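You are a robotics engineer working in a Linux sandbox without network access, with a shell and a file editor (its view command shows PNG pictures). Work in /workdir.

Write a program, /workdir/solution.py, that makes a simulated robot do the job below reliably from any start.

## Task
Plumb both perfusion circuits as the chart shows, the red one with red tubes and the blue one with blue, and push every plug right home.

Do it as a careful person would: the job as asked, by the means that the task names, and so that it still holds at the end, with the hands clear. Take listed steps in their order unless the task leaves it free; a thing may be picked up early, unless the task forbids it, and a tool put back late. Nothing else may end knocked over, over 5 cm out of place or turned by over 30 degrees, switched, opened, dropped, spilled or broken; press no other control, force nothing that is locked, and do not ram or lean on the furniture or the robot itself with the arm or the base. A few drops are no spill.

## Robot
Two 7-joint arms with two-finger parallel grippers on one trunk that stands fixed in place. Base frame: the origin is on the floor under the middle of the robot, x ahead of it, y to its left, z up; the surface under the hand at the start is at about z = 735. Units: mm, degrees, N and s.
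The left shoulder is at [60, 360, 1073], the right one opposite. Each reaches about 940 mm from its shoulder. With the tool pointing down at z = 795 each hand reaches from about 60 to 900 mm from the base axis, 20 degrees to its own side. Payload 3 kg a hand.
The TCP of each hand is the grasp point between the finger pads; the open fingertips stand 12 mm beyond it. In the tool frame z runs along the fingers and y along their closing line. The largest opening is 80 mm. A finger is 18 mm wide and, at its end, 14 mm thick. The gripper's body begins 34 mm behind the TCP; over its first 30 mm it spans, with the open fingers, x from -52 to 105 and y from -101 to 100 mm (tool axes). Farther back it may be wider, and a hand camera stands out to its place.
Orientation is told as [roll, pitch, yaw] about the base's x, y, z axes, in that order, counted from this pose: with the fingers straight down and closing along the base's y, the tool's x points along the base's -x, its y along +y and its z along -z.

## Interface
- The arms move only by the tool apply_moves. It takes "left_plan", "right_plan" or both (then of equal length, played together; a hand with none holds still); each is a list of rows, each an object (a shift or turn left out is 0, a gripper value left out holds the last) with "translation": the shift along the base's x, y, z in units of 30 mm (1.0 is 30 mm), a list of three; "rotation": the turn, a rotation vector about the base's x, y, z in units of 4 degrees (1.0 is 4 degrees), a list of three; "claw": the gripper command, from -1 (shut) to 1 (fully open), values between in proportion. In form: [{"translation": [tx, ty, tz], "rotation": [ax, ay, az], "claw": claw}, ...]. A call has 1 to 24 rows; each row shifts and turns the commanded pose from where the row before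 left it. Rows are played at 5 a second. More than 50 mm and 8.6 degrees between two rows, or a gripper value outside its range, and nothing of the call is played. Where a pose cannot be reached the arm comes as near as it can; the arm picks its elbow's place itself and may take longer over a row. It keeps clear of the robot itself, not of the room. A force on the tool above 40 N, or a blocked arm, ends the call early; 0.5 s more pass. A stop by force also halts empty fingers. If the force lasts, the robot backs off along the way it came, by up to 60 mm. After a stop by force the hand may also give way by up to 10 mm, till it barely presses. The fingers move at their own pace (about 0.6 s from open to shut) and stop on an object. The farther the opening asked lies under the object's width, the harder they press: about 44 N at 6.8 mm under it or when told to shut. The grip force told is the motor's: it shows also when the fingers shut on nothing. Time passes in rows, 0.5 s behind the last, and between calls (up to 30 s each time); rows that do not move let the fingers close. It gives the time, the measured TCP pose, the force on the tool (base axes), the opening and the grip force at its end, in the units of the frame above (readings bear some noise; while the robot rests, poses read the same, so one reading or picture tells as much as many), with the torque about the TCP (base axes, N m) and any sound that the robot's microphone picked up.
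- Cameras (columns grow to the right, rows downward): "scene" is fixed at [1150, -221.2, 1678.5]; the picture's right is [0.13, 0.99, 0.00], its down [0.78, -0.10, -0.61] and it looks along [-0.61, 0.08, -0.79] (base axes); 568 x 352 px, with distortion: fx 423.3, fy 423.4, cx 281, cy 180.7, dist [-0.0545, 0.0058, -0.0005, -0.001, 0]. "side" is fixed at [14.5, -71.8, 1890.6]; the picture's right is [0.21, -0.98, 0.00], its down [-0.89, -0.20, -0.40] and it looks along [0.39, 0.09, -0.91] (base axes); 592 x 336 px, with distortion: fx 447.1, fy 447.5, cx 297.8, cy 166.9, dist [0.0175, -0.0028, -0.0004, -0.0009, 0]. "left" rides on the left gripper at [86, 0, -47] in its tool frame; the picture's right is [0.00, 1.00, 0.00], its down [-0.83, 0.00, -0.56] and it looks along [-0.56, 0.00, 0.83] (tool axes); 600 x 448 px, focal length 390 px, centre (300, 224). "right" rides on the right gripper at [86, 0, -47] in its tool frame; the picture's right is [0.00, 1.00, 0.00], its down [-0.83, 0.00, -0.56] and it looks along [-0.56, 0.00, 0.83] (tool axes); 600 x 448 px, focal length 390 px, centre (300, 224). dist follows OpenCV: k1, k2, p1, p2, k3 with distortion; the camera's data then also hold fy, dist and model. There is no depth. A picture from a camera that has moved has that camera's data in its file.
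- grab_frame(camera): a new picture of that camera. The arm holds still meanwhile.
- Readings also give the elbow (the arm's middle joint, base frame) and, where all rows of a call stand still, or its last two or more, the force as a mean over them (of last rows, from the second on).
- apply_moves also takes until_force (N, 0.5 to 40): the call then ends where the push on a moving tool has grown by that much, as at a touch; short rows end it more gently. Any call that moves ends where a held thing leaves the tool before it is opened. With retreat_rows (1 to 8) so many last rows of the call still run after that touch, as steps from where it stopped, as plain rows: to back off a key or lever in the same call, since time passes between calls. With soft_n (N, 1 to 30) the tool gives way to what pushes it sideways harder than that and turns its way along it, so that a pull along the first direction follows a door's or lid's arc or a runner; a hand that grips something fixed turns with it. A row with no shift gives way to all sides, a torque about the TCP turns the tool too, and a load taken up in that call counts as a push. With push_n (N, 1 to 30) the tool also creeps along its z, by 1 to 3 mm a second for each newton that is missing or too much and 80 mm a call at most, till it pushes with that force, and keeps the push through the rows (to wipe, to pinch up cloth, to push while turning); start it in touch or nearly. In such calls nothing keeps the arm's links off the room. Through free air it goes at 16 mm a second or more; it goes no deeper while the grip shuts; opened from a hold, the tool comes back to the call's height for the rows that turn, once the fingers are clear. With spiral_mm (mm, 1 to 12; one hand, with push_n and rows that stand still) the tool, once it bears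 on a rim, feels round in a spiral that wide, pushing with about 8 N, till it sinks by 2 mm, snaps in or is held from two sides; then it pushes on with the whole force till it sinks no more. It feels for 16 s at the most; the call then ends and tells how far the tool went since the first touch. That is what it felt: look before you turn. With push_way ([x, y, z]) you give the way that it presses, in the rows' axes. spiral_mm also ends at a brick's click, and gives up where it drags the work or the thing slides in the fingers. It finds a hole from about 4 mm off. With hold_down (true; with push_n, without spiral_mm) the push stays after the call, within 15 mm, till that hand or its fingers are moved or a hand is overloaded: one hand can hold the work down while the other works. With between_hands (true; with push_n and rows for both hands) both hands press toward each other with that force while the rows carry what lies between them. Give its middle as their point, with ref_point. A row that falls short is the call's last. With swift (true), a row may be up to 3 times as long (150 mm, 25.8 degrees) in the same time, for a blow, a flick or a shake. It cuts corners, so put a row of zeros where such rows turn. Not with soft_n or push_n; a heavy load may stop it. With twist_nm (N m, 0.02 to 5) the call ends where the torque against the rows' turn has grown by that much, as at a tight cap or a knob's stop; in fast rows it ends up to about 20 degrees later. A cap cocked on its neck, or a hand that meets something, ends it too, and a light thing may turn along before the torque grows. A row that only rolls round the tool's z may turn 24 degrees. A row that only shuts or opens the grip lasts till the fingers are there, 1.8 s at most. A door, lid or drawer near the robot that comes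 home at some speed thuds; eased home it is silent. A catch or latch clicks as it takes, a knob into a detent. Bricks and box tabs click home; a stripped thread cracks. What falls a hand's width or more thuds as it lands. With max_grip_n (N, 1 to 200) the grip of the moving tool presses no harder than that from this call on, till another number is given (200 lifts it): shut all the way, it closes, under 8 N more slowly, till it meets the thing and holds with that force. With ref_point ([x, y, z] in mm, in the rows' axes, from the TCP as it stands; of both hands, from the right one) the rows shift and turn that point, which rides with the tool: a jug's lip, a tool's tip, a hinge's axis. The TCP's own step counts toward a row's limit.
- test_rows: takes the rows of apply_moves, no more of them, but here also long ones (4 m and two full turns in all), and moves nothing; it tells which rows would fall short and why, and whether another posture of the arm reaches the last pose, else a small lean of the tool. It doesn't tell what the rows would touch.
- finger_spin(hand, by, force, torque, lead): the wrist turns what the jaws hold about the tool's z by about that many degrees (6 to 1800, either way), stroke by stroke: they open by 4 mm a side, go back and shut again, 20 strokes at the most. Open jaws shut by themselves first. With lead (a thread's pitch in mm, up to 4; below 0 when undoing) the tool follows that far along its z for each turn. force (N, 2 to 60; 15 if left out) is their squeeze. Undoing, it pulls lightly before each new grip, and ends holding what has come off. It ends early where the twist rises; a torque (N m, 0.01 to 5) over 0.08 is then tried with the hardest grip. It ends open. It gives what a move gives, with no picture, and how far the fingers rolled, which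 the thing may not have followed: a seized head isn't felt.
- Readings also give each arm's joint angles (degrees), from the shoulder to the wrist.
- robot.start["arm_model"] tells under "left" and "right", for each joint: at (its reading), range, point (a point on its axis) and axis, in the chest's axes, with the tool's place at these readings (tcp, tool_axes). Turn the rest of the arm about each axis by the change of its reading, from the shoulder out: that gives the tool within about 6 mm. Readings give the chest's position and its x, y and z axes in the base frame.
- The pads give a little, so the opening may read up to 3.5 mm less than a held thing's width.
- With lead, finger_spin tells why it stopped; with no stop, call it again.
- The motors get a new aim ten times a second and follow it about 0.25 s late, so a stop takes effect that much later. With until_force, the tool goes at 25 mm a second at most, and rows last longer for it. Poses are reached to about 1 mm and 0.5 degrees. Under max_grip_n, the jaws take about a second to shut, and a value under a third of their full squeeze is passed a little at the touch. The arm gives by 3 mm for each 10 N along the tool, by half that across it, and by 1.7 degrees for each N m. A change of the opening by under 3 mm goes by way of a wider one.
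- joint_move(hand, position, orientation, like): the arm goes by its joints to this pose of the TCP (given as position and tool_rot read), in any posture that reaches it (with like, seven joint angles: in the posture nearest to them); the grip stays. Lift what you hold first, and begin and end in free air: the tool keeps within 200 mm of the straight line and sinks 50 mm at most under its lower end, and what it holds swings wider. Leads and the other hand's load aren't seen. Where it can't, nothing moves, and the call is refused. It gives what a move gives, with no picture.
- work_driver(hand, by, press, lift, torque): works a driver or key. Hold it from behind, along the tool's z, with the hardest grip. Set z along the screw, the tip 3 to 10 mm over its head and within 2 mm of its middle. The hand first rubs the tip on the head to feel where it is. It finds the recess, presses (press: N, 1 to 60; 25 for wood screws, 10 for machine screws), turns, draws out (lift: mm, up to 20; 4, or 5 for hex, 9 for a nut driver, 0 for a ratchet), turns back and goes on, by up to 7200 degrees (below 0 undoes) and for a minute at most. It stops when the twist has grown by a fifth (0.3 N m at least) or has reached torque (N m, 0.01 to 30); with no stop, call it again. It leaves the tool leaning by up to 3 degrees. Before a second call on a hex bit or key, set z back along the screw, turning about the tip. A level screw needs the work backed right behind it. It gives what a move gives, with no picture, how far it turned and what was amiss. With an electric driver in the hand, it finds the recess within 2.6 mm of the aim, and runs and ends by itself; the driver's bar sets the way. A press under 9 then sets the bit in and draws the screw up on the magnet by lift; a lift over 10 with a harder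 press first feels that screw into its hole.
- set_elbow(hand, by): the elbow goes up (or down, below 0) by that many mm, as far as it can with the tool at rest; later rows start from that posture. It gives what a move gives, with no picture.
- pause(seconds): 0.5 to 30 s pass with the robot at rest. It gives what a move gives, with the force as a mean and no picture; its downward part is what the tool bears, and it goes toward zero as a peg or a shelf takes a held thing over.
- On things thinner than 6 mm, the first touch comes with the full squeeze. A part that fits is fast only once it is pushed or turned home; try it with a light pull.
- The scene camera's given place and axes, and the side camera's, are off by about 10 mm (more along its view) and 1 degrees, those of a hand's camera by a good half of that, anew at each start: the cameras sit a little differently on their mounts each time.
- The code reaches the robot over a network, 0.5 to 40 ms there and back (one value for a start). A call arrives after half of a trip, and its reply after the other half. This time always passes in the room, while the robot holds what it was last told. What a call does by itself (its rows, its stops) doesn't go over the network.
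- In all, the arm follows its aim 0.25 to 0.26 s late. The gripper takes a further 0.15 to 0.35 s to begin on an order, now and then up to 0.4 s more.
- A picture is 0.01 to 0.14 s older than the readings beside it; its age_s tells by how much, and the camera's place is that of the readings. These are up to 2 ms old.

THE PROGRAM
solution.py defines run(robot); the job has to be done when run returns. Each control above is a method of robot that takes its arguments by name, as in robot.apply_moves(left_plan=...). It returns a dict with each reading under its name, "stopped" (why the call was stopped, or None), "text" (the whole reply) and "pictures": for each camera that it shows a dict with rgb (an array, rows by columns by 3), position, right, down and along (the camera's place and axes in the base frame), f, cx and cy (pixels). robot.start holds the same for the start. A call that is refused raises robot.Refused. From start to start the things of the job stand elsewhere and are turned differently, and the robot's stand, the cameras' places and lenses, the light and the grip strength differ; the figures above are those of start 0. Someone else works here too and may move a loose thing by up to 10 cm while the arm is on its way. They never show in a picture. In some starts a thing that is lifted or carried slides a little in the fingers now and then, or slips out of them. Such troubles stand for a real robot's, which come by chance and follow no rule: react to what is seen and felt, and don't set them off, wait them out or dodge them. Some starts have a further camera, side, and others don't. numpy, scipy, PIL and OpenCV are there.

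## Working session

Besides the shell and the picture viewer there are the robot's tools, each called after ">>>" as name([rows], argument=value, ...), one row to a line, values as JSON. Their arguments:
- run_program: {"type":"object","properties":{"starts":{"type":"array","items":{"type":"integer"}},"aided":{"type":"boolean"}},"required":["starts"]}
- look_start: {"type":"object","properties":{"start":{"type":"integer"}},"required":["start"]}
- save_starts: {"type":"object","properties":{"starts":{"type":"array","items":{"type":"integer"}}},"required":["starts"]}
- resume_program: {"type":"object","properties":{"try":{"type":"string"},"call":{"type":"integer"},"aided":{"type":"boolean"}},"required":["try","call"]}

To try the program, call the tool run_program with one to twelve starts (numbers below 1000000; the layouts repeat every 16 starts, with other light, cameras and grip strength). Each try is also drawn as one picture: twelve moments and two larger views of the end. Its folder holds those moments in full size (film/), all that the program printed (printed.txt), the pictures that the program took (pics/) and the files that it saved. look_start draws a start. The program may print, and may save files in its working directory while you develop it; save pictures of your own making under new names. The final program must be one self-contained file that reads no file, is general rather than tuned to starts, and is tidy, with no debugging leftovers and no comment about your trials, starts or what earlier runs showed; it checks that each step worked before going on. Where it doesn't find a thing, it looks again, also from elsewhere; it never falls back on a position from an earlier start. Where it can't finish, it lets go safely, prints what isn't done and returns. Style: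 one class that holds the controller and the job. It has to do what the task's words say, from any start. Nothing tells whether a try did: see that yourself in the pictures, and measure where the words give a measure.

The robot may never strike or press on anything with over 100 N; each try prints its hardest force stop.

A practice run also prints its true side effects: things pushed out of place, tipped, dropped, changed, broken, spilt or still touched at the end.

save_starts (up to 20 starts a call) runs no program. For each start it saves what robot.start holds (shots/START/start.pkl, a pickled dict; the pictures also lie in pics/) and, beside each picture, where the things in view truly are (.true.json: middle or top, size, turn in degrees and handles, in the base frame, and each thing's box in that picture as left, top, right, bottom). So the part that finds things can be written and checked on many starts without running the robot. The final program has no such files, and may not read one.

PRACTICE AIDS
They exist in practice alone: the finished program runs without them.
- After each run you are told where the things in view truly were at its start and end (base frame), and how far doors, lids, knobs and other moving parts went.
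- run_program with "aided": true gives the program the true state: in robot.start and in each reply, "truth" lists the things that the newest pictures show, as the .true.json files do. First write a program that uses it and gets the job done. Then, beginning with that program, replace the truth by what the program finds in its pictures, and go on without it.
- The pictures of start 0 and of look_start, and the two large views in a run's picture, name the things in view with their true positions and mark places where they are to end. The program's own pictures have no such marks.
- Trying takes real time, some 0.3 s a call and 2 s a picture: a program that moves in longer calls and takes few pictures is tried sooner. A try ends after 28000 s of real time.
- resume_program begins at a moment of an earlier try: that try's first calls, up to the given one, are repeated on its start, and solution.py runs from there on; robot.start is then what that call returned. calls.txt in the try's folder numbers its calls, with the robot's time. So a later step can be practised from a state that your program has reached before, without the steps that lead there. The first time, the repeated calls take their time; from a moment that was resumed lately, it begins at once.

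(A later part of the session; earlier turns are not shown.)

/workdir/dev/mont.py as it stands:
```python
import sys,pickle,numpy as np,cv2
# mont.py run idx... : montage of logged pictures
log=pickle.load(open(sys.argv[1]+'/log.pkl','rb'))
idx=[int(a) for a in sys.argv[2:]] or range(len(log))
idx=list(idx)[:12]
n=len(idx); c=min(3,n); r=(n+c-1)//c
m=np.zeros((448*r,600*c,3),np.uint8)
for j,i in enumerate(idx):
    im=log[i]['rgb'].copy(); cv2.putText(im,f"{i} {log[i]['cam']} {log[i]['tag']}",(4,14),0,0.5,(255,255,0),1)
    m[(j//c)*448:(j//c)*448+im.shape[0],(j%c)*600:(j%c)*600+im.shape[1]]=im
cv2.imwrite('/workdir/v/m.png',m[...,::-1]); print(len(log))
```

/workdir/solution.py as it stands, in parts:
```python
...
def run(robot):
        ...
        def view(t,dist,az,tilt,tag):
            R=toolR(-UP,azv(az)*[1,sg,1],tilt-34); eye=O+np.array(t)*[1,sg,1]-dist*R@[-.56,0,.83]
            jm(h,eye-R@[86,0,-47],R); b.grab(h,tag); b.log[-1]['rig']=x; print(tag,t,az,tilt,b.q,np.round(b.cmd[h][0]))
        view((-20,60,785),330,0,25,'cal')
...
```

>>> run_program(starts=[16,17,18,19,20,21,22,23], aided=true)

```text
start 16: the program ran to its end; ended at 57 s after 40 calls; force stops 0; side effects: none; picture: runs/010_start16/film.png
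truly, at the start (base frame, mm): red tube middle [598.0, 163.0, 739.0]; red plug middle [468.0, 158.0, 741.0], turned -88.0 degrees; red plug middle [729.0, 172.0, 741.0], turned -86.0 degrees; red tube middle [458.0, 194.0, 739.0]; red plug middle [328.0, 205.0, 741.0], turned -91.0 degrees; red plug middle [586.0, 169.0, 741.0], turned -104.0 degrees; red tube middle [551.0, 247.0, 739.0]; red plug middle [420.0, 254.0, 741.0], turned -97.0 degrees; red plug middle [680.0, 260.0, 741.0], turned -79.0 degrees; red tube middle [474.0, 347.0, 739.0]; red plug middle [353.0, 398.0, 741.0], turned -113.0 degrees; red plug middle [595.0, 297.0, 741.0], turned -113.0 degrees; blue tube middle [448.0, -388.0, 739.0]; blue plug middle [318.0, -384.0, 741.0], turned -87.0 degrees; blue plug middle [578.0, -407.0, 741.0], turned -100.0 degrees; blue tube middle [552.0, -399.0, 739.0]
truly, at the end (base frame, mm): red tube middle [598.0, 163.0, 739.0]; red plug middle [468.0, 158.0, 741.0], turned -88.0 degrees; red plug middle [729.0, 172.0, 741.0], turned -86.0 degrees; red tube middle [458.0, 194.0, 739.0]; red plug middle [328.0, 205.0, 741.0], turned -91.0 degrees; red plug middle [586.0, 169.0, 741.0], turned -104.0 degrees; red tube middle [551.0, 247.0, 739.0]; red plug middle [420.0, 254.0, 741.0], turned -97.0 degrees; red plug middle [680.0, 260.0, 741.0], turned -79.0 degrees; red tube middle [474.0, 347.0, 739.0]; red plug middle [353.0, 398.0, 741.0], turned -113.0 degrees; red plug middle [595.0, 297.0, 741.0], turned -113.0 degrees; blue tube middle [448.0, -388.0, 739.0]; blue plug middle [318.0, -384.0, 741.0], turned -87.0 degrees; blue plug middle [578.0, -407.0, 741.0], turned -100.0 degrees; blue tube middle [552.0, -399.0, 739.0]
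rig [ 535. -100.    0.]
cal (-20, 60, 785) 0 25 (array([ 38,   8,   6, 114,   6,  64,  41]), 60) [ 453.  -40. 1025.]
cal (10, 90, 785) -30 48 (array([ 47,  15,   2, 122, -21,  43,  94]), 25) [460. -59. 934.]
cal (-30, 100, 785) 90 40 (array([ 28,   7,   4, 132,   8,  38, -64]), 41) [505.  70. 939.]
cal (-30, 100, 785) 160 10 (array([ 42,  11,   2, 129, -40,  36, -84]), 45) [487.  -7. 934.]
tubes (-40, 310, 735) 0 14 (array([ 21,  -7,  -3, 128,   6,  79,  16]), 46) [ 463.  210. 1050.]
tubes (20, 360, 735) 45 25 (array([  7, -14,  -1, 138,  -6,  63, -35]), 36) [ 490.  325. 1038.]
tubes (150, 330, 735) 100 15 (array([ 11,  18,   3,  99, -22,  66, -77]), 75) [ 692.  267. 1049.]
chart (280, 0, 860) 10 55 (array([ 41,  13,  -1, 106, -15,  43,  40]), 68) [ 588.  -60. 1077.]
cal (-20, 60, 785) 0 25 (array([ 24, -11,   1, 136,   5,  63,  23]), 38) [ 453. -160. 1025.]
cal (10, 90, 785) -30 48 (array([ 30,  -5,   0, 149, -24,  32,  80]), 25) [ 460. -141.  934.]
cal (-30, 100, 785) 90 40 (array([ 18,  -4,  -8, 146,   9,  38, -86]), 28) [ 505. -270.  939.]
cal (-30, 100, 785) 160 10 (array([ 19,  -6,   1, 152, -47,  21, -96]), 22) [ 487. -193.  934.]
tubes (-40, 310, 735) 0 14 (array([ -4, -11,  -2, 131,  -2,  80,  -5]), 42) [ 463. -410. 1050.]
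tubes (20, 360, 735) 45 25 (array([-17, -10,  -1, 135,  -9,  60, -58]), 39) [ 490. -525. 1038.]
tubes (150, 330, 735) 100 15 (array([ -6,  14,   1, 105, -22,  57, -94]), 69) [ 692. -467. 1049.]
chart (280, 0, 860) 10 55 (array([ 20,  -5,   3, 130,  -8,  34,  19]), 44) [ 588. -140. 1077.]

start 17: the program ran to its end; ended at 59 s after 40 calls; force stops 0; side effects: none; picture: runs/010_start17/film.png
truly, at the start (base frame, mm): red tube middle [672.0, 245.0, 740.0]; red plug middle [552.0, 191.0, 742.0], turned -66.0 degrees; red plug middle [790.0, 300.0, 741.0], turned -65.0 degrees; red tube middle [718.0, 273.0, 740.0]; red plug middle [592.0, 240.0, 746.0], turned -73.0 degrees; red plug middle [847.0, 297.0, 741.0], turned -82.0 degrees; red tube middle [609.0, 270.0, 739.0]; red plug middle [479.0, 288.0, 741.0], turned -97.0 degrees; red plug middle [739.0, 254.0, 741.0], turned -96.0 degrees; red tube middle [641.0, 232.0, 739.0]; red plug middle [511.0, 250.0, 741.0], turned -97.0 degrees; red plug middle [771.0, 216.0, 741.0], turned -96.0 degrees; blue tube middle [684.0, -350.0, 739.0]; blue plug middle [561.0, -305.0, 741.0], turned -109.0 degrees; blue plug middle [807.0, -394.0, 741.0], turned -109.0 degrees; blue tube middle [706.0, -356.0, 740.0]
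truly, at the end (base frame, mm): red tube middle [672.0, 245.0, 740.0]; red plug middle [552.0, 191.0, 742.0], turned -66.0 degrees; red plug middle [790.0, 300.0, 741.0], turned -65.0 degrees; red tube middle [718.0, 273.0, 740.0]; red plug middle [592.0, 240.0, 746.0], turned -73.0 degrees; red plug middle [847.0, 297.0, 741.0], turned -82.0 degrees; red tube middle [609.0, 270.0, 739.0]; red plug middle [479.0, 288.0, 741.0], turned -97.0 degrees; red plug middle [739.0, 254.0, 741.0], turned -96.0 degrees; red tube middle [641.0, 232.0, 739.0]; red plug middle [511.0, 250.0, 741.0], turned -97.0 degrees; red plug middle [771.0, 216.0, 741.0], turned -96.0 degrees; blue tube middle [684.0, -350.0, 739.0]; blue plug middle [561.0, -305.0, 741.0], turned -109.0 degrees; blue plug middle [807.0, -394.0, 741.0], turned -109.0 degrees; blue tube middle [706.0, -356.0, 740.0]
rig [620. -60.   0.]
cal (-20, 60, 785) 0 25 (array([ 36,  15,   0, 104,   6,  68,  33]), 70) [ 538.    0. 1025.]
cal (10, 90, 785) -30 48 (array([ 43,  19,  -2, 116, -19,  42,  84]), 35) [545. -19. 934.]
cal (-30, 100, 785) 90 40 (array([ 23,  15,   1, 120,   8,  43, -71]), 53) [590. 110. 939.]
cal (-30, 100, 785) 160 10 (array([ 36,  16,  -1, 122, -38,  33, -95]), 51) [572.  33. 934.]
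tubes (-40, 310, 735) 0 14 (array([ 17,   5,  -6, 113,   4,  82,  10]), 61) [ 548.  250. 1050.]
tubes (20, 360, 735) 45 25 (array([ 11,   0, -10, 122,  -7,  64, -40]), 52) [ 575.  365. 1038.]
tubes (150, 330, 735) 100 15 (array([ 10,  32,  -1,  77, -20,  72, -85]), 67) [ 777.  307. 1049.]
chart (280, 0, 860) 10 55 (array([ 36,  21,  -3,  96, -10,  45,  29]), 78) [ 673.  -20. 1077.]
cal (-20, 60, 785) 0 25 (array([ 20,   5,   6, 118,   4,  65,  24]), 56) [ 538. -120. 1025.]
cal (10, 90, 785) -30 48 (array([ 26,   9,   3, 131, -23,  35,  78]), 42) [ 545. -101.  934.]
cal (-30, 100, 785) 90 40 (array([ 10,   9,   2, 128,   8,  41, -83]), 46) [ 590. -230.  939.]
cal (-30, 100, 785) 160 10 (array([  24,    8,   -2,  135,  -42,   24, -101]), 38) [ 572. -153.  934.]
tubes (-40, 310, 735) 0 14 (array([  3,   3,  -4, 115,   0,  82,  -1]), 59) [ 548. -370. 1050.]
tubes (20, 360, 735) 45 25 (array([ -3,   2,  -8, 121,  -8,  63, -53]), 53) [ 575. -485. 1038.]
tubes (150, 330, 735) 100 15 (array([  0,  30,  -1,  81, -20,  66, -94]), 69) [ 777. -427. 1049.]
chart (280, 0, 860) 10 55 (array([ 24,  11,   0, 110,  -8,  39,  19]), 64) [ 673. -100. 1077.]

start 18: the program ran to its end; ended at 60 s after 40 calls; force stops 0; side effects: none; picture: runs/010_start18/film.png
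truly, at the start (base frame, mm): red tube middle [502.0, 208.0, 739.0]; red plug middle [372.0, 219.0, 741.0], turned -95.0 degrees; red plug middle [633.0, 196.0, 741.0], turned -95.0 degrees; red tube middle [572.0, 298.0, 739.0]; red plug middle [442.0, 281.0, 742.0], turned -82.0 degrees; red plug middle [703.0, 311.0, 741.0], turned -87.0 degrees; red tube middle [447.0, 295.0, 739.0]; red plug middle [316.0, 309.0, 741.0], turned -95.0 degrees; red plug middle [577.0, 285.0, 741.0], turned -93.0 degrees; red tube middle [541.0, 410.0, 739.0]; red plug middle [419.0, 460.0, 741.0], turned -112.0 degrees; red plug middle [662.0, 361.0, 741.0], turned -112.0 degrees; blue tube middle [515.0, -348.0, 740.0]; blue plug middle [387.0, -318.0, 742.0], turned -104.0 degrees; blue plug middle [643.0, -373.0, 741.0], turned -99.0 degrees; blue tube middle [451.0, -340.0, 739.0]
truly, at the end (base frame, mm): red tube middle [502.0, 208.0, 739.0]; red plug middle [372.0, 219.0, 741.0], turned -95.0 degrees; red plug middle [633.0, 196.0, 741.0], turned -95.0 degrees; red tube middle [572.0, 298.0, 739.0]; red plug middle [442.0, 281.0, 742.0], turned -82.0 degrees; red plug middle [703.0, 311.0, 741.0], turned -87.0 degrees; red tube middle [447.0, 295.0, 739.0]; red plug middle [316.0, 309.0, 741.0], turned -95.0 degrees; red plug middle [577.0, 285.0, 741.0], turned -93.0 degrees; red tube middle [541.0, 410.0, 739.0]; red plug middle [419.0, 460.0, 741.0], turned -112.0 degrees; red plug middle [662.0, 361.0, 741.0], turned -112.0 degrees; blue tube middle [515.0, -348.0, 740.0]; blue plug middle [387.0, -318.0, 742.0], turned -104.0 degrees; blue plug middle [643.0, -373.0, 741.0], turned -99.0 degrees; blue tube middle [451.0, -340.0, 739.0]
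rig [480. -55.   0.]
cal (-20, 60, 785) 0 25 (array([ 44,  -3,   0, 128,   7,  62,  41]), 46) [ 398.    5. 1025.]
cal (10, 90, 785) -30 48 (array([ 47,   5,   3, 136, -22,  40,  98]), 22) [405. -14. 934.]
cal (-30, 100, 785) 90 40 (array([ 35,  -4,  -4, 146,   8,  35, -66]), 28) [450. 115. 939.]
cal (-30, 100, 785) 160 10 (array([ 39,   1,   5, 143, -42,  33, -81]), 31) [432.  38. 934.]
tubes (-40, 310, 735) 0 14 (array([ 14, -19,   0, 140,   5,  79,  12]), 35) [ 408.  255. 1050.]
tubes (20, 360, 735) 45 25 (array([  1, -24,   0, 148,  -7,  63, -41]), 26) [ 435.  370. 1038.]
tubes (150, 330, 735) 100 15 (array([  7,   7,   3, 114, -22,  61, -79]), 60) [ 637.  312. 1049.]
chart (280, 0, 860) 10 55 (array([ 25,   1,  15, 122, -17,  40,  42]), 52) [ 533.  -15. 1077.]
cal (-20, 60, 785) 0 25 (array([ 34, -15,   0, 141,   6,  62,  31]), 33) [ 398. -115. 1025.]
cal (10, 90, 785) -30 48 (array([ 39,  -7,   1, 152, -24,  33,  90]), 23) [405. -96. 934.]
cal (-30, 100, 785) 90 40 (array([ 20, -11,  -2, 154,   9,  36, -80]), 20) [ 450. -225.  939.]
cal (-30, 100, 785) 160 10 (array([ 30, -10,   0, 156, -48,  25, -88]), 18) [ 432. -148.  934.]
tubes (-40, 310, 735) 0 14 (array([  1, -21,  -1, 142,  -1,  80,   0]), 32) [ 408. -365. 1050.]
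tubes (20, 360, 735) 45 25 (array([-16, -22,   1, 146,  -8,  61, -55]), 28) [ 435. -480. 1038.]
tubes (150, 330, 735) 100 15 (array([ -7,   5,   6, 117, -23,  56, -88]), 57) [ 637. -422. 1049.]
chart (280, 0, 860) 10 55 (array([ 26, -10,   4, 135, -11,  35,  28]), 39) [ 533.  -95. 1077.]

start 19: the program ran to its end; ended at 56 s after 40 calls; force stops 0; side effects: none; picture: runs/010_start19/film.png
truly, at the start (base frame, mm): red tube middle [675.0, 350.0, 739.0]; red plug middle [556.0, 296.0, 741.0], turned -65.0 degrees; red plug middle [795.0, 404.0, 741.0], turned -67.0 degrees; red tube middle [561.0, 335.0, 739.0]; red plug middle [435.0, 372.0, 741.0], turned -103.0 degrees; red plug middle [684.0, 289.0, 741.0], turned -111.0 degrees; red tube middle [626.0, 427.0, 739.0]; red plug middle [496.0, 444.0, 741.0], turned -97.0 degrees; red plug middle [756.0, 410.0, 741.0], turned -97.0 degrees; red tube middle [580.0, 509.0, 739.0]; red plug middle [451.0, 530.0, 741.0], turned -99.0 degrees; red plug middle [709.0, 488.0, 741.0], turned -99.0 degrees; blue tube middle [551.0, -238.0, 739.0]; blue plug middle [421.0, -253.0, 741.0], turned -83.0 degrees; blue plug middle [681.0, -223.0, 741.0], turned -83.0 degrees; blue tube middle [586.0, -290.0, 739.0]
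truly, at the end (base frame, mm): red tube middle [675.0, 350.0, 739.0]; red plug middle [556.0, 296.0, 741.0], turned -65.0 degrees; red plug middle [795.0, 404.0, 741.0], turned -67.0 degrees; red tube middle [561.0, 335.0, 739.0]; red plug middle [435.0, 372.0, 741.0], turned -103.0 degrees; red plug middle [684.0, 289.0, 741.0], turned -111.0 degrees; red tube middle [626.0, 427.0, 739.0]; red plug middle [496.0, 444.0, 741.0], turned -97.0 degrees; red plug middle [756.0, 410.0, 741.0], turned -97.0 degrees; red tube middle [580.0, 509.0, 739.0]; red plug middle [451.0, 530.0, 741.0], turned -99.0 degrees; red plug middle [709.0, 488.0, 741.0], turned -99.0 degrees; blue tube middle [551.0, -238.0, 739.0]; blue plug middle [421.0, -253.0, 741.0], turned -83.0 degrees; blue plug middle [681.0, -223.0, 741.0], turned -83.0 degrees; blue tube middle [586.0, -290.0, 739.0]
rig [525.  60.   0.]
cal (-20, 60, 785) 0 25 (array([ 33,  -9,  -2, 135,   5,  62,  28]), 39) [ 443.  120. 1025.]
cal (10, 90, 785) -30 48 (array([ 30,  -2,   5, 146, -24,  33,  85]), 28) [450. 101. 934.]
cal (-30, 100, 785) 90 40 (array([ 16,  -4,   0, 146,  10,  37, -82]), 28) [495. 230. 939.]
cal (-30, 100, 785) 160 10 (array([ 18,  -4,   8, 150, -46,  24, -93]), 24) [477. 153. 934.]
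tubes (-40, 310, 735) 0 14 (array([ -3, -13,   1, 134,   0,  79,  -2]), 40) [ 453.  370. 1050.]
tubes (20, 360, 735) 45 25 (array([-14, -14,   0, 138,  -9,  61, -54]), 36) [ 480.  485. 1038.]
tubes (150, 330, 735) 100 15 (array([ -2,  13,   1, 107, -22,  58, -91]), 67) [ 682.  427. 1049.]
chart (280, 0, 860) 10 55 (array([ 29,  -3,  -2, 128, -11,  35,  26]), 46) [ 578.  100. 1077.]
cal (-20, 60, 785) 0 25 (array([ 36,   3,   6, 121,   6,  63,  38]), 53) [ 443.    0. 1025.]
cal (10, 90, 785) -30 48 (array([ 43,   9,   4, 129, -23,  40,  94]), 26) [450.  19. 934.]
cal (-30, 100, 785) 90 40 (array([ 26,   2,   3, 138,   9,  37, -68]), 36) [ 495. -110.  939.]
cal (-30, 100, 785) 160 10 (array([ 42,   6,  -1, 136, -42,  32, -84]), 38) [477. -33. 934.]
tubes (-40, 310, 735) 0 14 (array([ 16, -11,  -3, 132,   4,  79,  12]), 42) [ 453. -250. 1050.]
tubes (20, 360, 735) 45 25 (array([  3, -16,  -2, 140,  -7,  63, -40]), 34) [ 480. -365. 1038.]
tubes (150, 330, 735) 100 15 (array([  8,  14,   2, 104, -22,  63, -80]), 70) [ 682. -307. 1049.]
chart (280, 0, 860) 10 55 (array([ 35,   8,   3, 114, -15,  41,  38]), 60) [ 578.   20. 1077.]

start 20: the program ran to its end; ended at 56 s after 40 calls; force stops 0; side effects: none; picture: runs/010_start20/film.png
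truly, at the start (base frame, mm): red tube middle [645.0, 203.0, 739.0]; red plug middle [519.0, 241.0, 741.0], turned -107.0 degrees; red plug middle [770.0, 165.0, 741.0], turned -107.0 degrees; red tube middle [518.0, 185.0, 741.0]; red plug middle [388.0, 198.0, 741.0], turned -94.0 degrees; red plug middle [646.0, 160.0, 752.0], turned -104.0 degrees; red tube middle [668.0, 255.0, 739.0]; red plug middle [540.0, 281.0, 741.0], turned -101.0 degrees; red plug middle [796.0, 229.0, 741.0], turned -101.0 degrees; red tube middle [532.0, 365.0, 739.0]; red plug middle [402.0, 346.0, 741.0], turned -82.0 degrees; red plug middle [661.0, 384.0, 741.0], turned -82.0 degrees; blue tube middle [565.0, -318.0, 739.0]; blue plug middle [434.0, -304.0, 741.0], turned -96.0 degrees; blue plug middle [695.0, -332.0, 741.0], turned -96.0 degrees; blue tube middle [555.0, -359.0, 739.0]
truly, at the end (base frame, mm): red tube middle [645.0, 203.0, 739.0]; red plug middle [519.0, 241.0, 741.0], turned -107.0 degrees; red plug middle [770.0, 165.0, 741.0], turned -107.0 degrees; red tube middle [518.0, 185.0, 741.0]; red plug middle [388.0, 198.0, 741.0], turned -94.0 degrees; red plug middle [646.0, 160.0, 752.0], turned -104.0 degrees; red tube middle [668.0, 255.0, 739.0]; red plug middle [540.0, 281.0, 741.0], turned -101.0 degrees; red plug middle [796.0, 229.0, 741.0], turned -101.0 degrees; red tube middle [532.0, 365.0, 739.0]; red plug middle [402.0, 346.0, 741.0], turned -82.0 degrees; red plug middle [661.0, 384.0, 741.0], turned -82.0 degrees; blue tube middle [565.0, -318.0, 739.0]; blue plug middle [434.0, -304.0, 741.0], turned -96.0 degrees; blue plug middle [695.0, -332.0, 741.0], turned -96.0 degrees; blue tube middle [555.0, -359.0, 739.0]
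rig [575. -60.   0.]
cal (-20, 60, 785) 0 25 (array([ 33,   9,   5, 113,   6,  66,  36]), 61) [ 493.    0. 1025.]
cal (10, 90, 785) -30 48 (array([ 43,  14,   0, 122, -20,  41,  88]), 30) [500. -19. 934.]
cal (-30, 100, 785) 90 40 (array([ 21,   9,   6, 129,   7,  39, -69]), 45) [545. 110. 939.]
cal (-30, 100, 785) 160 10 (array([ 34,  11,   3, 129, -41,  33, -89]), 45) [527.  33. 934.]
tubes (-40, 310, 735) 0 14 (array([ 21,  -3,  -9, 122,   4,  80,  11]), 52) [ 503.  250. 1050.]
tubes (20, 360, 735) 45 25 (array([  5,  -8,  -4, 131,  -7,  63, -40]), 43) [ 530.  365. 1038.]
tubes (150, 330, 735) 100 15 (array([  9,  23,   1,  91, -21,  67, -82]), 76) [ 732.  307. 1049.]
chart (280, 0, 860) 10 55 (array([ 33,  14,   2, 105, -14,  42,  34]), 69) [ 628.  -20. 1077.]
cal (-20, 60, 785) 0 25 (array([ 26,  -2,   2, 126,   5,  64,  25]), 48) [ 493. -120. 1025.]
cal (10, 90, 785) -30 48 (array([ 28,   4,   4, 138, -24,  34,  82]), 36) [ 500. -101.  934.]
cal (-30, 100, 785) 90 40 (array([ 11,   3,   3, 137,   9,  39, -83]), 37) [ 545. -230.  939.]
cal (-30, 100, 785) 160 10 (array([ 18,   2,   6, 143, -45,  24, -96]), 31) [ 527. -153.  934.]
tubes (-40, 310, 735) 0 14 (array([  4,  -4,  -5, 124,  -1,  80,   0]), 50) [ 503. -370. 1050.]
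tubes (20, 360, 735) 45 25 (array([-10,  -6,  -3, 129,  -9,  61, -53]), 45) [ 530. -485. 1038.]
tubes (150, 330, 735) 100 15 (array([ -1,  21,   0,  95, -21,  62, -92]), 78) [ 732. -427. 1049.]
chart (280, 0, 860) 10 55 (array([ 20,   4,   6, 119, -10,  37,  22]), 55) [ 628. -100. 1077.]

start 21: the program ran to its end; ended at 58 s after 40 calls; force stops 0; side effects: none; picture: runs/010_start21/film.png
truly, at the start (base frame, mm): red tube middle [501.0, 175.0, 739.0]; red plug middle [370.0, 188.0, 741.0], turned -96.0 degrees; red plug middle [631.0, 161.0, 741.0], turned -96.0 degrees; red tube middle [577.0, 266.0, 740.0]; red plug middle [469.0, 192.0, 741.0], turned -56.0 degrees; red plug middle [685.0, 340.0, 741.0], turned -56.0 degrees; red tube middle [616.0, 258.0, 739.0]; red plug middle [491.0, 299.0, 741.0], turned -108.0 degrees; red plug middle [742.0, 223.0, 741.0], turned -103.0 degrees; red tube middle [515.0, 362.0, 739.0]; red plug middle [397.0, 305.0, 741.0], turned -64.0 degrees; red plug middle [632.0, 420.0, 741.0], turned -64.0 degrees; blue tube middle [560.0, -415.0, 739.0]; blue plug middle [434.0, -381.0, 741.0], turned -105.0 degrees; blue plug middle [687.0, -449.0, 741.0], turned -105.0 degrees; blue tube middle [608.0, -455.0, 739.0]
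truly, at the end (base frame, mm): red tube middle [501.0, 175.0, 739.0]; red plug middle [370.0, 188.0, 741.0], turned -96.0 degrees; red plug middle [631.0, 161.0, 741.0], turned -96.0 degrees; red tube middle [577.0, 266.0, 740.0]; red plug middle [469.0, 192.0, 741.0], turned -56.0 degrees; red plug middle [685.0, 340.0, 741.0], turned -56.0 degrees; red tube middle [616.0, 258.0, 739.0]; red plug middle [491.0, 299.0, 741.0], turned -108.0 degrees; red plug middle [742.0, 223.0, 741.0], turned -103.0 degrees; red tube middle [515.0, 362.0, 739.0]; red plug middle [397.0, 305.0, 741.0], turned -64.0 degrees; red plug middle [632.0, 420.0, 741.0], turned -64.0 degrees; blue tube middle [560.0, -415.0, 739.0]; blue plug middle [434.0, -381.0, 741.0], turned -105.0 degrees; blue plug middle [687.0, -449.0, 741.0], turned -105.0 degrees; blue tube middle [608.0, -455.0, 739.0]
rig [ 520. -100.    0.]
cal (-20, 60, 785) 0 25 (array([ 37,   6,   8, 116,   6,  64,  42]), 58) [ 438.  -40. 1025.]
cal (10, 90, 785) -30 48 (array([ 52,  13,  -2, 124, -20,  42,  95]), 24) [445. -59. 934.]
cal (-30, 100, 785) 90 40 (array([ 25,   5,   8, 135,   7,  37, -62]), 39) [490.  70. 939.]
cal (-30, 100, 785) 160 10 (array([ 41,   9,   3, 131, -40,  36, -83]), 43) [472.  -7. 934.]
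tubes (-40, 310, 735) 0 14 (array([ 19, -10,  -1, 131,   6,  78,  16]), 43) [ 448.  210. 1050.]
tubes (20, 360, 735) 45 25 (array([  7, -16,   0, 140,  -6,  64, -35]), 34) [ 475.  325. 1038.]
tubes (150, 330, 735) 100 15 (array([ 11,  15,   3, 103, -22,  65, -76]), 71) [ 677.  267. 1049.]
chart (280, 0, 860) 10 55 (array([ 37,  11,   4, 109, -17,  43,  42]), 65) [ 573.  -60. 1077.]
cal (-20, 60, 785) 0 25 (array([ 26, -13,   0, 139,   4,  62,  24]), 35) [ 438. -160. 1025.]
cal (10, 90, 785) -30 48 (array([ 34,  -7,  -3, 151, -25,  31,  82]), 23) [ 445. -141.  934.]
cal (-30, 100, 785) 90 40 (array([ 16,  -6,  -6, 148,   9,  37, -86]), 26) [ 490. -270.  939.]
cal (-30, 100, 785) 160 10 (array([ 22,  -8,   0, 155, -48,  21, -96]), 19) [ 472. -193.  934.]
tubes (-40, 310, 735) 0 14 (array([ -6, -13,   0, 134,  -2,  79,  -6]), 40) [ 448. -410. 1050.]
tubes (20, 360, 735) 45 25 (array([-14, -13,  -5, 137, -10,  60, -58]), 37) [ 475. -525. 1038.]
tubes (150, 330, 735) 100 15 (array([ -7,  12,   1, 108, -22,  57, -94]), 66) [ 677. -467. 1049.]
chart (280, 0, 860) 10 55 (array([ 22,  -7,   2, 133,  -8,  34,  20]), 41) [ 573. -140. 1077.]

start 22: the program ran to its end; ended at 59 s after 40 calls; force stops 0; side effects: none; picture: runs/010_start22/film.png
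truly, at the start (base frame, mm): red tube middle [429.0, 121.0, 739.0]; red plug middle [298.0, 124.0, 741.0], turned -92.0 degrees; red plug middle [560.0, 117.0, 741.0], turned -92.0 degrees; red tube middle [452.0, 170.0, 739.0]; red plug middle [321.0, 165.0, 741.0], turned -88.0 degrees; red plug middle [583.0, 176.0, 741.0], turned -88.0 degrees; red tube middle [552.0, 227.0, 739.0]; red plug middle [422.0, 244.0, 741.0], turned -98.0 degrees; red plug middle [682.0, 209.0, 741.0], turned -98.0 degrees; red tube middle [508.0, 300.0, 739.0]; red plug middle [391.0, 359.0, 741.0], turned -117.0 degrees; red plug middle [625.0, 241.0, 741.0], turned -117.0 degrees; blue tube middle [461.0, -402.0, 739.0]; blue plug middle [330.0, -407.0, 741.0], turned -88.0 degrees; blue plug middle [592.0, -397.0, 741.0], turned -88.0 degrees; blue tube middle [521.0, -475.0, 739.0]
truly, at the end (base frame, mm): red tube middle [429.0, 121.0, 739.0]; red plug middle [298.0, 124.0, 741.0], turned -92.0 degrees; red plug middle [560.0, 117.0, 741.0], turned -92.0 degrees; red tube middle [452.0, 170.0, 739.0]; red plug middle [321.0, 165.0, 741.0], turned -88.0 degrees; red plug middle [583.0, 176.0, 741.0], turned -88.0 degrees; red tube middle [552.0, 227.0, 739.0]; red plug middle [422.0, 244.0, 741.0], turned -98.0 degrees; red plug middle [682.0, 209.0, 741.0], turned -98.0 degrees; red tube middle [508.0, 300.0, 739.0]; red plug middle [391.0, 359.0, 741.0], turned -117.0 degrees; red plug middle [625.0, 241.0, 741.0], turned -117.0 degrees; blue tube middle [461.0, -402.0, 739.0]; blue plug middle [330.0, -407.0, 741.0], turned -88.0 degrees; blue plug middle [592.0, -397.0, 741.0], turned -88.0 degrees; blue tube middle [521.0, -475.0, 739.0]
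rig [ 470. -140.    0.]
cal (-20, 60, 785) 0 25 (array([ 42,   6,   9, 117,   7,  63,  48]), 57) [ 388.  -80. 1025.]
cal (10, 90, 785) -30 48 (array([ 68,  14, -12, 123, -16,  44,  98]), 21) [395. -99. 934.]
cal (-30, 100, 785) 90 40 (array([ 44,   2,  -3, 138,   8,  36, -56]), 35) [440.  30. 939.]
cal (-30, 100, 785) 160 10 (array([ 50,   9,   2, 131, -38,  39, -78]), 43) [422. -47. 934.]
tubes (-40, 310, 735) 0 14 (array([ 27, -15,  -2, 136,   8,  77,  22]), 38) [ 398.  170. 1050.]
tubes (20, 360, 735) 45 25 (array([ 14, -24,   0, 147,  -5,  65, -29]), 27) [ 425.  285. 1038.]
tubes (150, 330, 735) 100 15 (array([ 17,   9,   1, 111, -21,  65, -72]), 63) [ 627.  227. 1049.]
chart (280, 0, 860) 10 55 (array([ 43,  10,   4, 110, -19,  44,  49]), 64) [ 523. -100. 1077.]
cal (-20, 60, 785) 0 25 (array([ 24, -24,   0, 149,   4,  63,  23]), 25) [ 388. -200. 1025.]
cal (10, 90, 785) -30 48 (array([ 26, -18,   5, 163, -22,  29,  79]), 12) [ 395. -181.  934.]
cal (-30, 100, 785) 90 40 (array([ 11, -16,  -5, 158,   8,  37, -90]), 16) [ 440. -310.  939.]
cal (-30, 100, 785) 160 10 (array([ 18, -18,  -1, 166, -50,  19, -97]), 8) [ 422. -233.  934.]
tubes (-40, 310, 735) 0 14 (array([-12, -21,   0, 142,  -4,  79, -11]), 32) [ 398. -450. 1050.]
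tubes (20, 360, 735) 45 25 (array([-26, -18,   0, 143, -10,  59, -66]), 31) [ 425. -565. 1038.]
tubes (150, 330, 735) 100 15 (array([-16,   5,   6, 118, -23,  53, -97]), 56) [ 627. -507. 1049.]
chart (280, 0, 860) 10 55 (array([ 19, -18,   3, 144,  -6,  33,  16]), 30) [ 523. -180. 1077.]

start 23: the program ran to its end; ended at 57 s after 40 calls; force stops 0; side effects: none; picture: runs/010_start23/film.png
truly, at the start (base frame, mm): red tube middle [625.0, 202.0, 739.0]; red plug middle [494.0, 195.0, 741.0], turned -87.0 degrees; red plug middle [755.0, 209.0, 741.0], turned -87.0 degrees; red tube middle [580.0, 258.0, 739.0]; red plug middle [449.0, 251.0, 741.0], turned -88.0 degrees; red plug middle [711.0, 266.0, 741.0], turned -88.0 degrees; red tube middle [502.0, 255.0, 741.0]; red plug middle [374.0, 275.0, 741.0], turned -92.0 degrees; red plug middle [617.0, 198.0, 745.0], turned -127.0 degrees; red tube middle [500.0, 355.0, 739.0]; red plug middle [377.0, 401.0, 741.0], turned -111.0 degrees; red plug middle [623.0, 309.0, 741.0], turned -111.0 degrees; blue tube middle [627.0, -366.0, 739.0]; blue plug middle [497.0, -382.0, 741.0], turned -83.0 degrees; blue plug middle [757.0, -349.0, 741.0], turned -83.0 degrees; blue tube middle [596.0, -447.0, 739.0]
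truly, at the end (base frame, mm): red tube middle [625.0, 202.0, 739.0]; red plug middle [494.0, 195.0, 741.0], turned -87.0 degrees; red plug middle [755.0, 209.0, 741.0], turned -87.0 degrees; red tube middle [580.0, 258.0, 739.0]; red plug middle [449.0, 251.0, 741.0], turned -88.0 degrees; red plug middle [711.0, 266.0, 741.0], turned -88.0 degrees; red tube middle [502.0, 255.0, 741.0]; red plug middle [374.0, 275.0, 741.0], turned -92.0 degrees; red plug middle [617.0, 198.0, 745.0], turned -127.0 degrees; red tube middle [500.0, 355.0, 739.0]; red plug middle [377.0, 401.0, 741.0], turned -111.0 degrees; red plug middle [623.0, 309.0, 741.0], turned -111.0 degrees; blue tube middle [627.0, -366.0, 739.0]; blue plug middle [497.0, -382.0, 741.0], turned -83.0 degrees; blue plug middle [757.0, -349.0, 741.0], turned -83.0 degrees; blue tube middle [596.0, -447.0, 739.0]
rig [ 530. -100.    0.]
cal (-20, 60, 785) 0 25 (array([ 38,   8,   6, 114,   6,  65,  41]), 59) [ 448.  -40. 1025.]
cal (10, 90, 785) -30 48 (array([ 48,  14,   2, 122, -21,  43,  95]), 25) [455. -59. 934.]
cal (-30, 100, 785) 90 40 (array([ 29,   6,   4, 133,   8,  38, -64]), 41) [500.  70. 939.]
cal (-30, 100, 785) 160 10 (array([ 44,  10,   0, 130, -40,  35, -84]), 44) [482.  -7. 934.]
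tubes (-40, 310, 735) 0 14 (array([ 19,  -8,  -1, 129,   6,  78,  16]), 45) [ 458.  210. 1050.]
tubes (20, 360, 735) 45 25 (array([  9, -15,  -2, 139,  -6,  63, -35]), 35) [ 485.  325. 1038.]
tubes (150, 330, 735) 100 15 (array([ 12,  17,   1, 101, -21,  66, -77]), 73) [ 687.  267. 1049.]
chart (280, 0, 860) 10 55 (array([ 39,  13,   2, 107, -16,  44,  41]), 67) [ 583.  -60. 1077.]
cal (-20, 60, 785) 0 25 (array([ 26, -12,   0, 137,   4,  62,  24]), 37) [ 448. -160. 1025.]
cal (10, 90, 785) -30 48 (array([ 21,  -5,  10, 150, -23,  31,  80]), 24) [ 455. -141.  934.]
cal (-30, 100, 785) 90 40 (array([ 13,  -5,  -3, 147,  10,  38, -87]), 27) [ 500. -270.  939.]
cal (-30, 100, 785) 160 10 (array([ 22,  -6,  -1, 153, -49,  21, -95]), 21) [ 482. -193.  934.]
tubes (-40, 310, 735) 0 14 (array([ -6, -12,   0, 133,  -2,  79,  -5]), 42) [ 458. -410. 1050.]
tubes (20, 360, 735) 45 25 (array([-20, -11,   1, 136,  -9,  60, -59]), 38) [ 485. -525. 1038.]
tubes (150, 330, 735) 100 15 (array([ -3,  14,  -2, 106, -21,  57, -94]), 68) [ 687. -467. 1049.]
chart (280, 0, 860) 10 55 (array([ 24,  -6,   0, 131,  -9,  34,  20]), 43) [ 583. -140. 1077.]
```

```bash
cd /workdir; sed -i "s/; print(tag,t,az,tilt,b.q,np.round(b.cmd\[h\]\[0\]))//" solution.py; cp solution.py dev/survey.py; grep -c "print(tag" solution.py; python3 dev/mont.py runs/010_start21 1 3 4 5 6 7 8 9 10
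```

```text
0
19
```

>>> run_program(starts=[24,25,26,27,28,29,30,31], aided=true)

```text
start 24: the program ran to its end; ended at 57 s after 40 calls; force stops 0; side effects: none; picture: runs/011_start24/film.png
truly, at the start (base frame, mm): red tube middle [603.0, 268.0, 739.0]; red plug middle [478.0, 307.0, 741.0], turned -108.0 degrees; red plug middle [728.0, 229.0, 741.0], turned -107.0 degrees; red tube middle [538.0, 241.0, 739.0]; red plug middle [409.0, 262.0, 741.0], turned -105.0 degrees; red plug middle [668.0, 233.0, 741.0], turned -93.0 degrees; red tube middle [582.0, 306.0, 739.0]; red plug middle [456.0, 271.0, 741.0], turned -74.0 degrees; red plug middle [710.0, 336.0, 741.0], turned -79.0 degrees; red tube middle [537.0, 352.0, 739.0]; red plug middle [407.0, 335.0, 741.0], turned -83.0 degrees; red plug middle [667.0, 369.0, 741.0], turned -83.0 degrees; blue tube middle [668.0, -332.0, 739.0]; blue plug middle [540.0, -304.0, 741.0], turned -102.0 degrees; blue plug middle [796.0, -359.0, 741.0], turned -102.0 degrees; blue tube middle [543.0, -365.0, 739.0]
truly, at the end (base frame, mm): red tube middle [603.0, 268.0, 739.0]; red plug middle [478.0, 307.0, 741.0], turned -108.0 degrees; red plug middle [728.0, 229.0, 741.0], turned -107.0 degrees; red tube middle [538.0, 241.0, 739.0]; red plug middle [409.0, 262.0, 741.0], turned -105.0 degrees; red plug middle [668.0, 233.0, 741.0], turned -93.0 degrees; red tube middle [582.0, 306.0, 739.0]; red plug middle [456.0, 271.0, 741.0], turned -74.0 degrees; red plug middle [710.0, 336.0, 741.0], turned -79.0 degrees; red tube middle [537.0, 352.0, 739.0]; red plug middle [407.0, 335.0, 741.0], turned -83.0 degrees; red plug middle [667.0, 369.0, 741.0], turned -83.0 degrees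; blue tube middle [668.0, -332.0, 739.0]; blue plug middle [540.0, -304.0, 741.0], turned -102.0 degrees; blue plug middle [796.0, -359.0, 741.0], turned -102.0 degrees; blue tube middle [543.0, -365.0, 739.0]
rig [575. -55.   0.]

start 25: the program ran to its end; ended at 59 s after 40 calls; force stops 0; side effects: none; picture: runs/011_start25/film.png
truly, at the start (base frame, mm): red tube middle [696.0, 199.0, 739.0]; red plug middle [566.0, 186.0, 741.0], turned -85.0 degrees; red plug middle [827.0, 212.0, 741.0], turned -85.0 degrees; red tube middle [648.0, 205.0, 740.0]; red plug middle [517.0, 217.0, 741.0], turned -95.0 degrees; red plug middle [778.0, 194.0, 742.0], turned -95.0 degrees; red tube middle [623.0, 257.0, 740.0]; red plug middle [492.0, 264.0, 741.0], turned -93.0 degrees; red plug middle [754.0, 250.0, 742.0], turned -93.0 degrees; red tube middle [714.0, 262.0, 739.0]; red plug middle [587.0, 230.0, 741.0], turned -78.0 degrees; red plug middle [841.0, 294.0, 741.0], turned -76.0 degrees; blue tube middle [712.0, -417.0, 739.0]; blue plug middle [584.0, -441.0, 741.0], turned -73.0 degrees; blue plug middle [842.0, -413.0, 741.0], turned -92.0 degrees; blue tube middle [657.0, -427.0, 739.0]
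truly, at the end (base frame, mm): red tube middle [696.0, 199.0, 739.0]; red plug middle [566.0, 186.0, 741.0], turned -85.0 degrees; red plug middle [827.0, 212.0, 741.0], turned -85.0 degrees; red tube middle [648.0, 205.0, 740.0]; red plug middle [517.0, 217.0, 741.0], turned -95.0 degrees; red plug middle [778.0, 194.0, 742.0], turned -95.0 degrees; red tube middle [623.0, 257.0, 740.0]; red plug middle [492.0, 264.0, 741.0], turned -93.0 degrees; red plug middle [754.0, 250.0, 742.0], turned -93.0 degrees; red tube middle [714.0, 262.0, 739.0]; red plug middle [587.0, 230.0, 741.0], turned -78.0 degrees; red plug middle [841.0, 294.0, 741.0], turned -76.0 degrees; blue tube middle [712.0, -417.0, 739.0]; blue plug middle [584.0, -441.0, 741.0], turned -73.0 degrees; blue plug middle [842.0, -413.0, 741.0], turned -92.0 degrees; blue tube middle [657.0, -427.0, 739.0]
rig [ 625. -100.    0.]

start 26: the program ran to its end; ended at 57 s after 40 calls; force stops 0; side effects: none; picture: runs/011_start26/film.png
truly, at the start (base frame, mm): red tube middle [535.0, 273.0, 739.0]; red plug middle [405.0, 261.0, 741.0], turned -85.0 degrees; red plug middle [666.0, 286.0, 741.0], turned -85.0 degrees; red tube middle [614.0, 338.0, 739.0]; red plug middle [486.0, 309.0, 741.0], turned -75.0 degrees; red plug middle [743.0, 355.0, 741.0], turned -86.0 degrees; red tube middle [535.0, 353.0, 739.0]; red plug middle [405.0, 341.0, 741.0], turned -82.0 degrees; red plug middle [666.0, 364.0, 741.0], turned -84.0 degrees; red tube middle [605.0, 448.0, 739.0]; red plug middle [480.0, 486.0, 741.0], turned -107.0 degrees; red plug middle [731.0, 411.0, 741.0], turned -107.0 degrees; blue tube middle [631.0, -279.0, 739.0]; blue plug middle [503.0, -254.0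, 741.0], turned -103.0 degrees; blue plug middle [761.0, -297.0, 741.0], turned -95.0 degrees; blue tube middle [582.0, -309.0, 739.0]
truly, at the end (base frame, mm): red tube middle [535.0, 273.0, 739.0]; red plug middle [405.0, 261.0, 741.0], turned -85.0 degrees; red plug middle [666.0, 286.0, 741.0], turned -85.0 degrees; red tube middle [614.0, 338.0, 739.0]; red plug middle [486.0, 309.0, 741.0], turned -75.0 degrees; red plug middle [743.0, 355.0, 741.0], turned -86.0 degrees; red tube middle [535.0, 353.0, 739.0]; red plug middle [405.0, 341.0, 741.0], turned -82.0 degrees; red plug middle [666.0, 364.0, 741.0], turned -84.0 degrees; red tube middle [605.0, 448.0, 739.0]; red plug middle [480.0, 486.0, 741.0], turned -107.0 degrees; red plug middle [731.0, 411.0, 741.0], turned -107.0 degrees; blue tube middle [631.0, -279.0, 739.0]; blue plug middle [503.0, -254.0, 741.0], turned -103.0 degrees; blue plug middle [761.0, -297.0, 741.0], turned -95.0 degrees; blue tube middle [582.0, -309.0, 739.0]
rig [575.  10.   0.]

start 27: the program ran to its end; ended at 55 s after 40 calls; force stops 0; side effects: none; picture: runs/011_start27/film.png
truly, at the start (base frame, mm): red tube middle [427.0, 131.0, 739.0]; red plug middle [296.0, 131.0, 741.0], turned -90.0 degrees; red plug middle [558.0, 132.0, 742.0], turned -88.0 degrees; red tube middle [508.0, 131.0, 739.0]; red plug middle [380.0, 162.0, 741.0], turned -103.0 degrees; red plug middle [635.0, 101.0, 741.0], turned -103.0 degrees; red tube middle [505.0, 203.0, 739.0]; red plug middle [374.0, 201.0, 741.0], turned -89.0 degrees; red plug middle [636.0, 205.0, 741.0], turned -89.0 degrees; red tube middle [463.0, 311.0, 739.0]; red plug middle [340.0, 356.0, 741.0], turned -110.0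 degrees; red plug middle [586.0, 266.0, 741.0], turned -110.0 degrees; blue tube middle [495.0, -418.0, 739.0]; blue plug middle [364.0, -418.0, 741.0], turned -90.0 degrees; blue plug middle [626.0, -418.0, 741.0], turned -90.0 degrees; blue tube middle [516.0, -468.0, 739.0]
truly, at the end (base frame, mm): red tube middle [427.0, 131.0, 739.0]; red plug middle [296.0, 131.0, 741.0], turned -90.0 degrees; red plug middle [558.0, 132.0, 742.0], turned -88.0 degrees; red tube middle [508.0, 131.0, 739.0]; red plug middle [380.0, 162.0, 741.0], turned -103.0 degrees; red plug middle [635.0, 101.0, 741.0], turned -103.0 degrees; red tube middle [505.0, 203.0, 739.0]; red plug middle [374.0, 201.0, 741.0], turned -89.0 degrees; red plug middle [636.0, 205.0, 741.0], turned -89.0 degrees; red tube middle [463.0, 311.0, 739.0]; red plug middle [340.0, 356.0, 741.0], turned -110.0 degrees; red plug middle [586.0, 266.0, 741.0], turned -110.0 degrees; blue tube middle [495.0, -418.0, 739.0]; blue plug middle [364.0, -418.0, 741.0], turned -90.0 degrees; blue plug middle [626.0, -418.0, 741.0], turned -90.0 degrees; blue tube middle [516.0, -468.0, 739.0]
rig [ 470. -150.    0.]

start 28: the program ran to its end; ended at 59 s after 40 calls; force stops 0; side effects: none; picture: runs/011_start28/film.png
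truly, at the start (base frame, mm): red tube middle [684.0, 190.0, 739.0]; red plug middle [554.0, 198.0, 741.0], turned -94.0 degrees; red plug middle [815.0, 182.0, 741.0], turned -94.0 degrees; red tube middle [665.0, 254.0, 739.0]; red plug middle [536.0, 278.0, 741.0], turned -100.0 degrees; red plug middle [793.0, 230.0, 741.0], turned -100.0 degrees; red tube middle [618.0, 320.0, 739.0]; red plug middle [487.0, 328.0, 741.0], turned -93.0 degrees; red plug middle [748.0, 313.0, 741.0], turned -93.0 degrees; red tube middle [586.0, 358.0, 739.0]; red plug middle [455.0, 361.0, 741.0], turned -92.0 degrees; red plug middle [717.0, 354.0, 741.0], turned -92.0 degrees; blue tube middle [653.0, -333.0, 739.0]; blue plug middle [526.0, -301.0, 741.0], turned -100.0 degrees; blue plug middle [775.0, -380.0, 741.0], turned -114.0 degrees; blue tube middle [679.0, -334.0, 742.0]
truly, at the end (base frame, mm): red tube middle [684.0, 190.0, 739.0]; red plug middle [554.0, 198.0, 741.0], turned -94.0 degrees; red plug middle [815.0, 182.0, 741.0], turned -94.0 degrees; red tube middle [665.0, 254.0, 739.0]; red plug middle [536.0, 278.0, 741.0], turned -100.0 degrees; red plug middle [793.0, 230.0, 741.0], turned -100.0 degrees; red tube middle [618.0, 320.0, 739.0]; red plug middle [487.0, 328.0, 741.0], turned -93.0 degrees; red plug middle [748.0, 313.0, 741.0], turned -93.0 degrees; red tube middle [586.0, 358.0, 739.0]; red plug middle [455.0, 361.0, 741.0], turned -92.0 degrees; red plug middle [717.0, 354.0, 741.0], turned -92.0 degrees; blue tube middle [653.0, -333.0, 739.0]; blue plug middle [526.0, -301.0, 741.0], turned -100.0 degrees; blue plug middle [775.0, -380.0, 741.0], turned -114.0 degrees; blue tube middle [679.0, -333.0, 740.0]
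rig [620. -55.   0.]

start 29: the program ran to its end; ended at 61 s after 40 calls; force stops 0; side effects: none; picture: runs/011_start29/film.png
truly, at the start (base frame, mm): red tube middle [594.0, 212.0, 739.0]; red plug middle [463.0, 219.0, 741.0], turned -93.0 degrees; red plug middle [725.0, 204.0, 741.0], turned -93.0 degrees; red tube middle [660.0, 262.0, 739.0]; red plug middle [529.0, 276.0, 741.0], turned -96.0 degrees; red plug middle [790.0, 247.0, 741.0], turned -96.0 degrees; red tube middle [628.0, 356.0, 739.0]; red plug middle [497.0, 345.0, 741.0], turned -84.0 degrees; red plug middle [758.0, 369.0, 741.0], turned -83.0 degrees; red tube middle [567.0, 341.0, 742.0]; red plug middle [442.0, 304.0, 741.0], turned -74.0 degrees; red plug middle [692.0, 380.0, 748.0], turned -72.0 degrees; blue tube middle [559.0, -315.0, 739.0]; blue plug middle [429.0, -331.0, 741.0], turned -83.0 degrees; blue plug middle [689.0, -299.0, 741.0], turned -83.0 degrees; blue tube middle [619.0, -404.0, 739.0]
truly, at the end (base frame, mm): red tube middle [594.0, 212.0, 739.0]; red plug middle [463.0, 219.0, 741.0], turned -93.0 degrees; red plug middle [725.0, 204.0, 741.0], turned -93.0 degrees; red tube middle [660.0, 262.0, 739.0]; red plug middle [529.0, 276.0, 741.0], turned -96.0 degrees; red plug middle [790.0, 247.0, 741.0], turned -96.0 degrees; red tube middle [628.0, 356.0, 739.0]; red plug middle [497.0, 345.0, 741.0], turned -86.0 degrees; red plug middle [758.0, 369.0, 741.0], turned -84.0 degrees; red tube middle [585.0, 339.0, 741.0]; red plug middle [462.0, 293.0, 741.0], turned -70.0 degrees; red plug middle [707.0, 386.0, 741.0], turned -69.0 degrees; blue tube middle [559.0, -315.0, 739.0]; blue plug middle [429.0, -331.0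, 741.0], turned -83.0 degrees; blue plug middle [689.0, -299.0, 741.0], turned -83.0 degrees; blue tube middle [619.0, -404.0, 739.0]
rig [565. -35.   0.]

start 30: the program ran to its end; ended at 56 s after 40 calls; force stops 0; side effects: none; picture: runs/011_start30/film.png
truly, at the start (base frame, mm): red tube middle [584.0, 248.0, 739.0]; red plug middle [455.0, 225.0, 741.0], turned -80.0 degrees; red plug middle [713.0, 270.0, 741.0], turned -80.0 degrees; red tube middle [638.0, 237.0, 740.0]; red plug middle [508.0, 255.0, 741.0], turned -98.0 degrees; red plug middle [768.0, 219.0, 741.0], turned -98.0 degrees; red tube middle [559.0, 345.0, 739.0]; red plug middle [430.0, 318.0, 741.0], turned -78.0 degrees; red plug middle [687.0, 373.0, 741.0], turned -78.0 degrees; red tube middle [496.0, 271.0, 743.0]; red plug middle [378.0, 328.0, 741.0], turned -114.0 degrees; red plug middle [611.0, 209.0, 742.0], turned -120.0 degrees; blue tube middle [503.0, -329.0, 739.0]; blue plug middle [372.0, -332.0, 741.0], turned -89.0 degrees; blue plug middle [634.0, -327.0, 741.0], turned -89.0 degrees; blue tube middle [586.0, -390.0, 741.0]
truly, at the end (base frame, mm): red tube middle [584.0, 248.0, 739.0]; red plug middle [455.0, 225.0, 741.0], turned -80.0 degrees; red plug middle [713.0, 270.0, 741.0], turned -80.0 degrees; red tube middle [638.0, 237.0, 740.0]; red plug middle [508.0, 255.0, 741.0], turned -98.0 degrees; red plug middle [768.0, 219.0, 741.0], turned -98.0 degrees; red tube middle [559.0, 345.0, 739.0]; red plug middle [430.0, 318.0, 741.0], turned -78.0 degrees; red plug middle [687.0, 373.0, 741.0], turned -78.0 degrees; red tube middle [496.0, 271.0, 743.0]; red plug middle [378.0, 328.0, 741.0], turned -114.0 degrees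; red plug middle [611.0, 209.0, 742.0], turned -120.0 degrees; blue tube middle [503.0, -329.0, 739.0]; blue plug middle [372.0, -332.0, 741.0], turned -89.0 degrees; blue plug middle [634.0, -327.0, 741.0], turned -89.0 degrees; blue tube middle [586.0, -390.0, 741.0]
rig [525. -45.   0.]

start 31: the program ran to its end; ended at 58 s after 40 calls; force stops 0; side effects: none; picture: runs/011_start31/film.png
truly, at the start (base frame, mm): red tube middle [523.0, 132.0, 740.0]; red plug middle [401.0, 85.0, 741.0], turned -69.0 degrees; red plug middle [645.0, 181.0, 741.0], turned -68.0 degrees; red tube middle [559.0, 127.0, 739.0]; red plug middle [446.0, 192.0, 741.0], turned -124.0 degrees; red plug middle [681.0, 79.0, 741.0], turned -108.0 degrees; red tube middle [580.0, 216.0, 739.0]; red plug middle [450.0, 210.0, 741.0], turned -88.0 degrees; red plug middle [711.0, 223.0, 741.0], turned -87.0 degrees; red tube middle [486.0, 297.0, 739.0]; red plug middle [357.0, 275.0, 741.0], turned -80.0 degrees; red plug middle [615.0, 320.0, 741.0], turned -80.0 degrees; blue tube middle [562.0, -412.0, 739.0]; blue plug middle [431.0, -407.0, 741.0], turned -92.0 degrees; blue plug middle [693.0, -417.0, 741.0], turned -92.0 degrees; blue tube middle [584.0, -468.0, 739.0]
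truly, at the end (base frame, mm): red tube middle [523.0, 132.0, 740.0]; red plug middle [401.0, 85.0, 741.0], turned -69.0 degrees; red plug middle [645.0, 181.0, 741.0], turned -68.0 degrees; red tube middle [559.0, 127.0, 739.0]; red plug middle [446.0, 192.0, 741.0], turned -124.0 degrees; red plug middle [681.0, 79.0, 741.0], turned -108.0 degrees; red tube middle [580.0, 216.0, 739.0]; red plug middle [450.0, 210.0, 741.0], turned -88.0 degrees; red plug middle [711.0, 223.0, 741.0], turned -87.0 degrees; red tube middle [486.0, 297.0, 739.0]; red plug middle [357.0, 275.0, 741.0], turned -80.0 degrees; red plug middle [615.0, 320.0, 741.0], turned -80.0 degrees; blue tube middle [562.0, -412.0, 739.0]; blue plug middle [431.0, -407.0, 741.0], turned -92.0 degrees; blue plug middle [693.0, -417.0, 741.0], turned -92.0 degrees; blue tube middle [584.0, -468.0, 739.0]
rig [ 525. -150.    0.]
```

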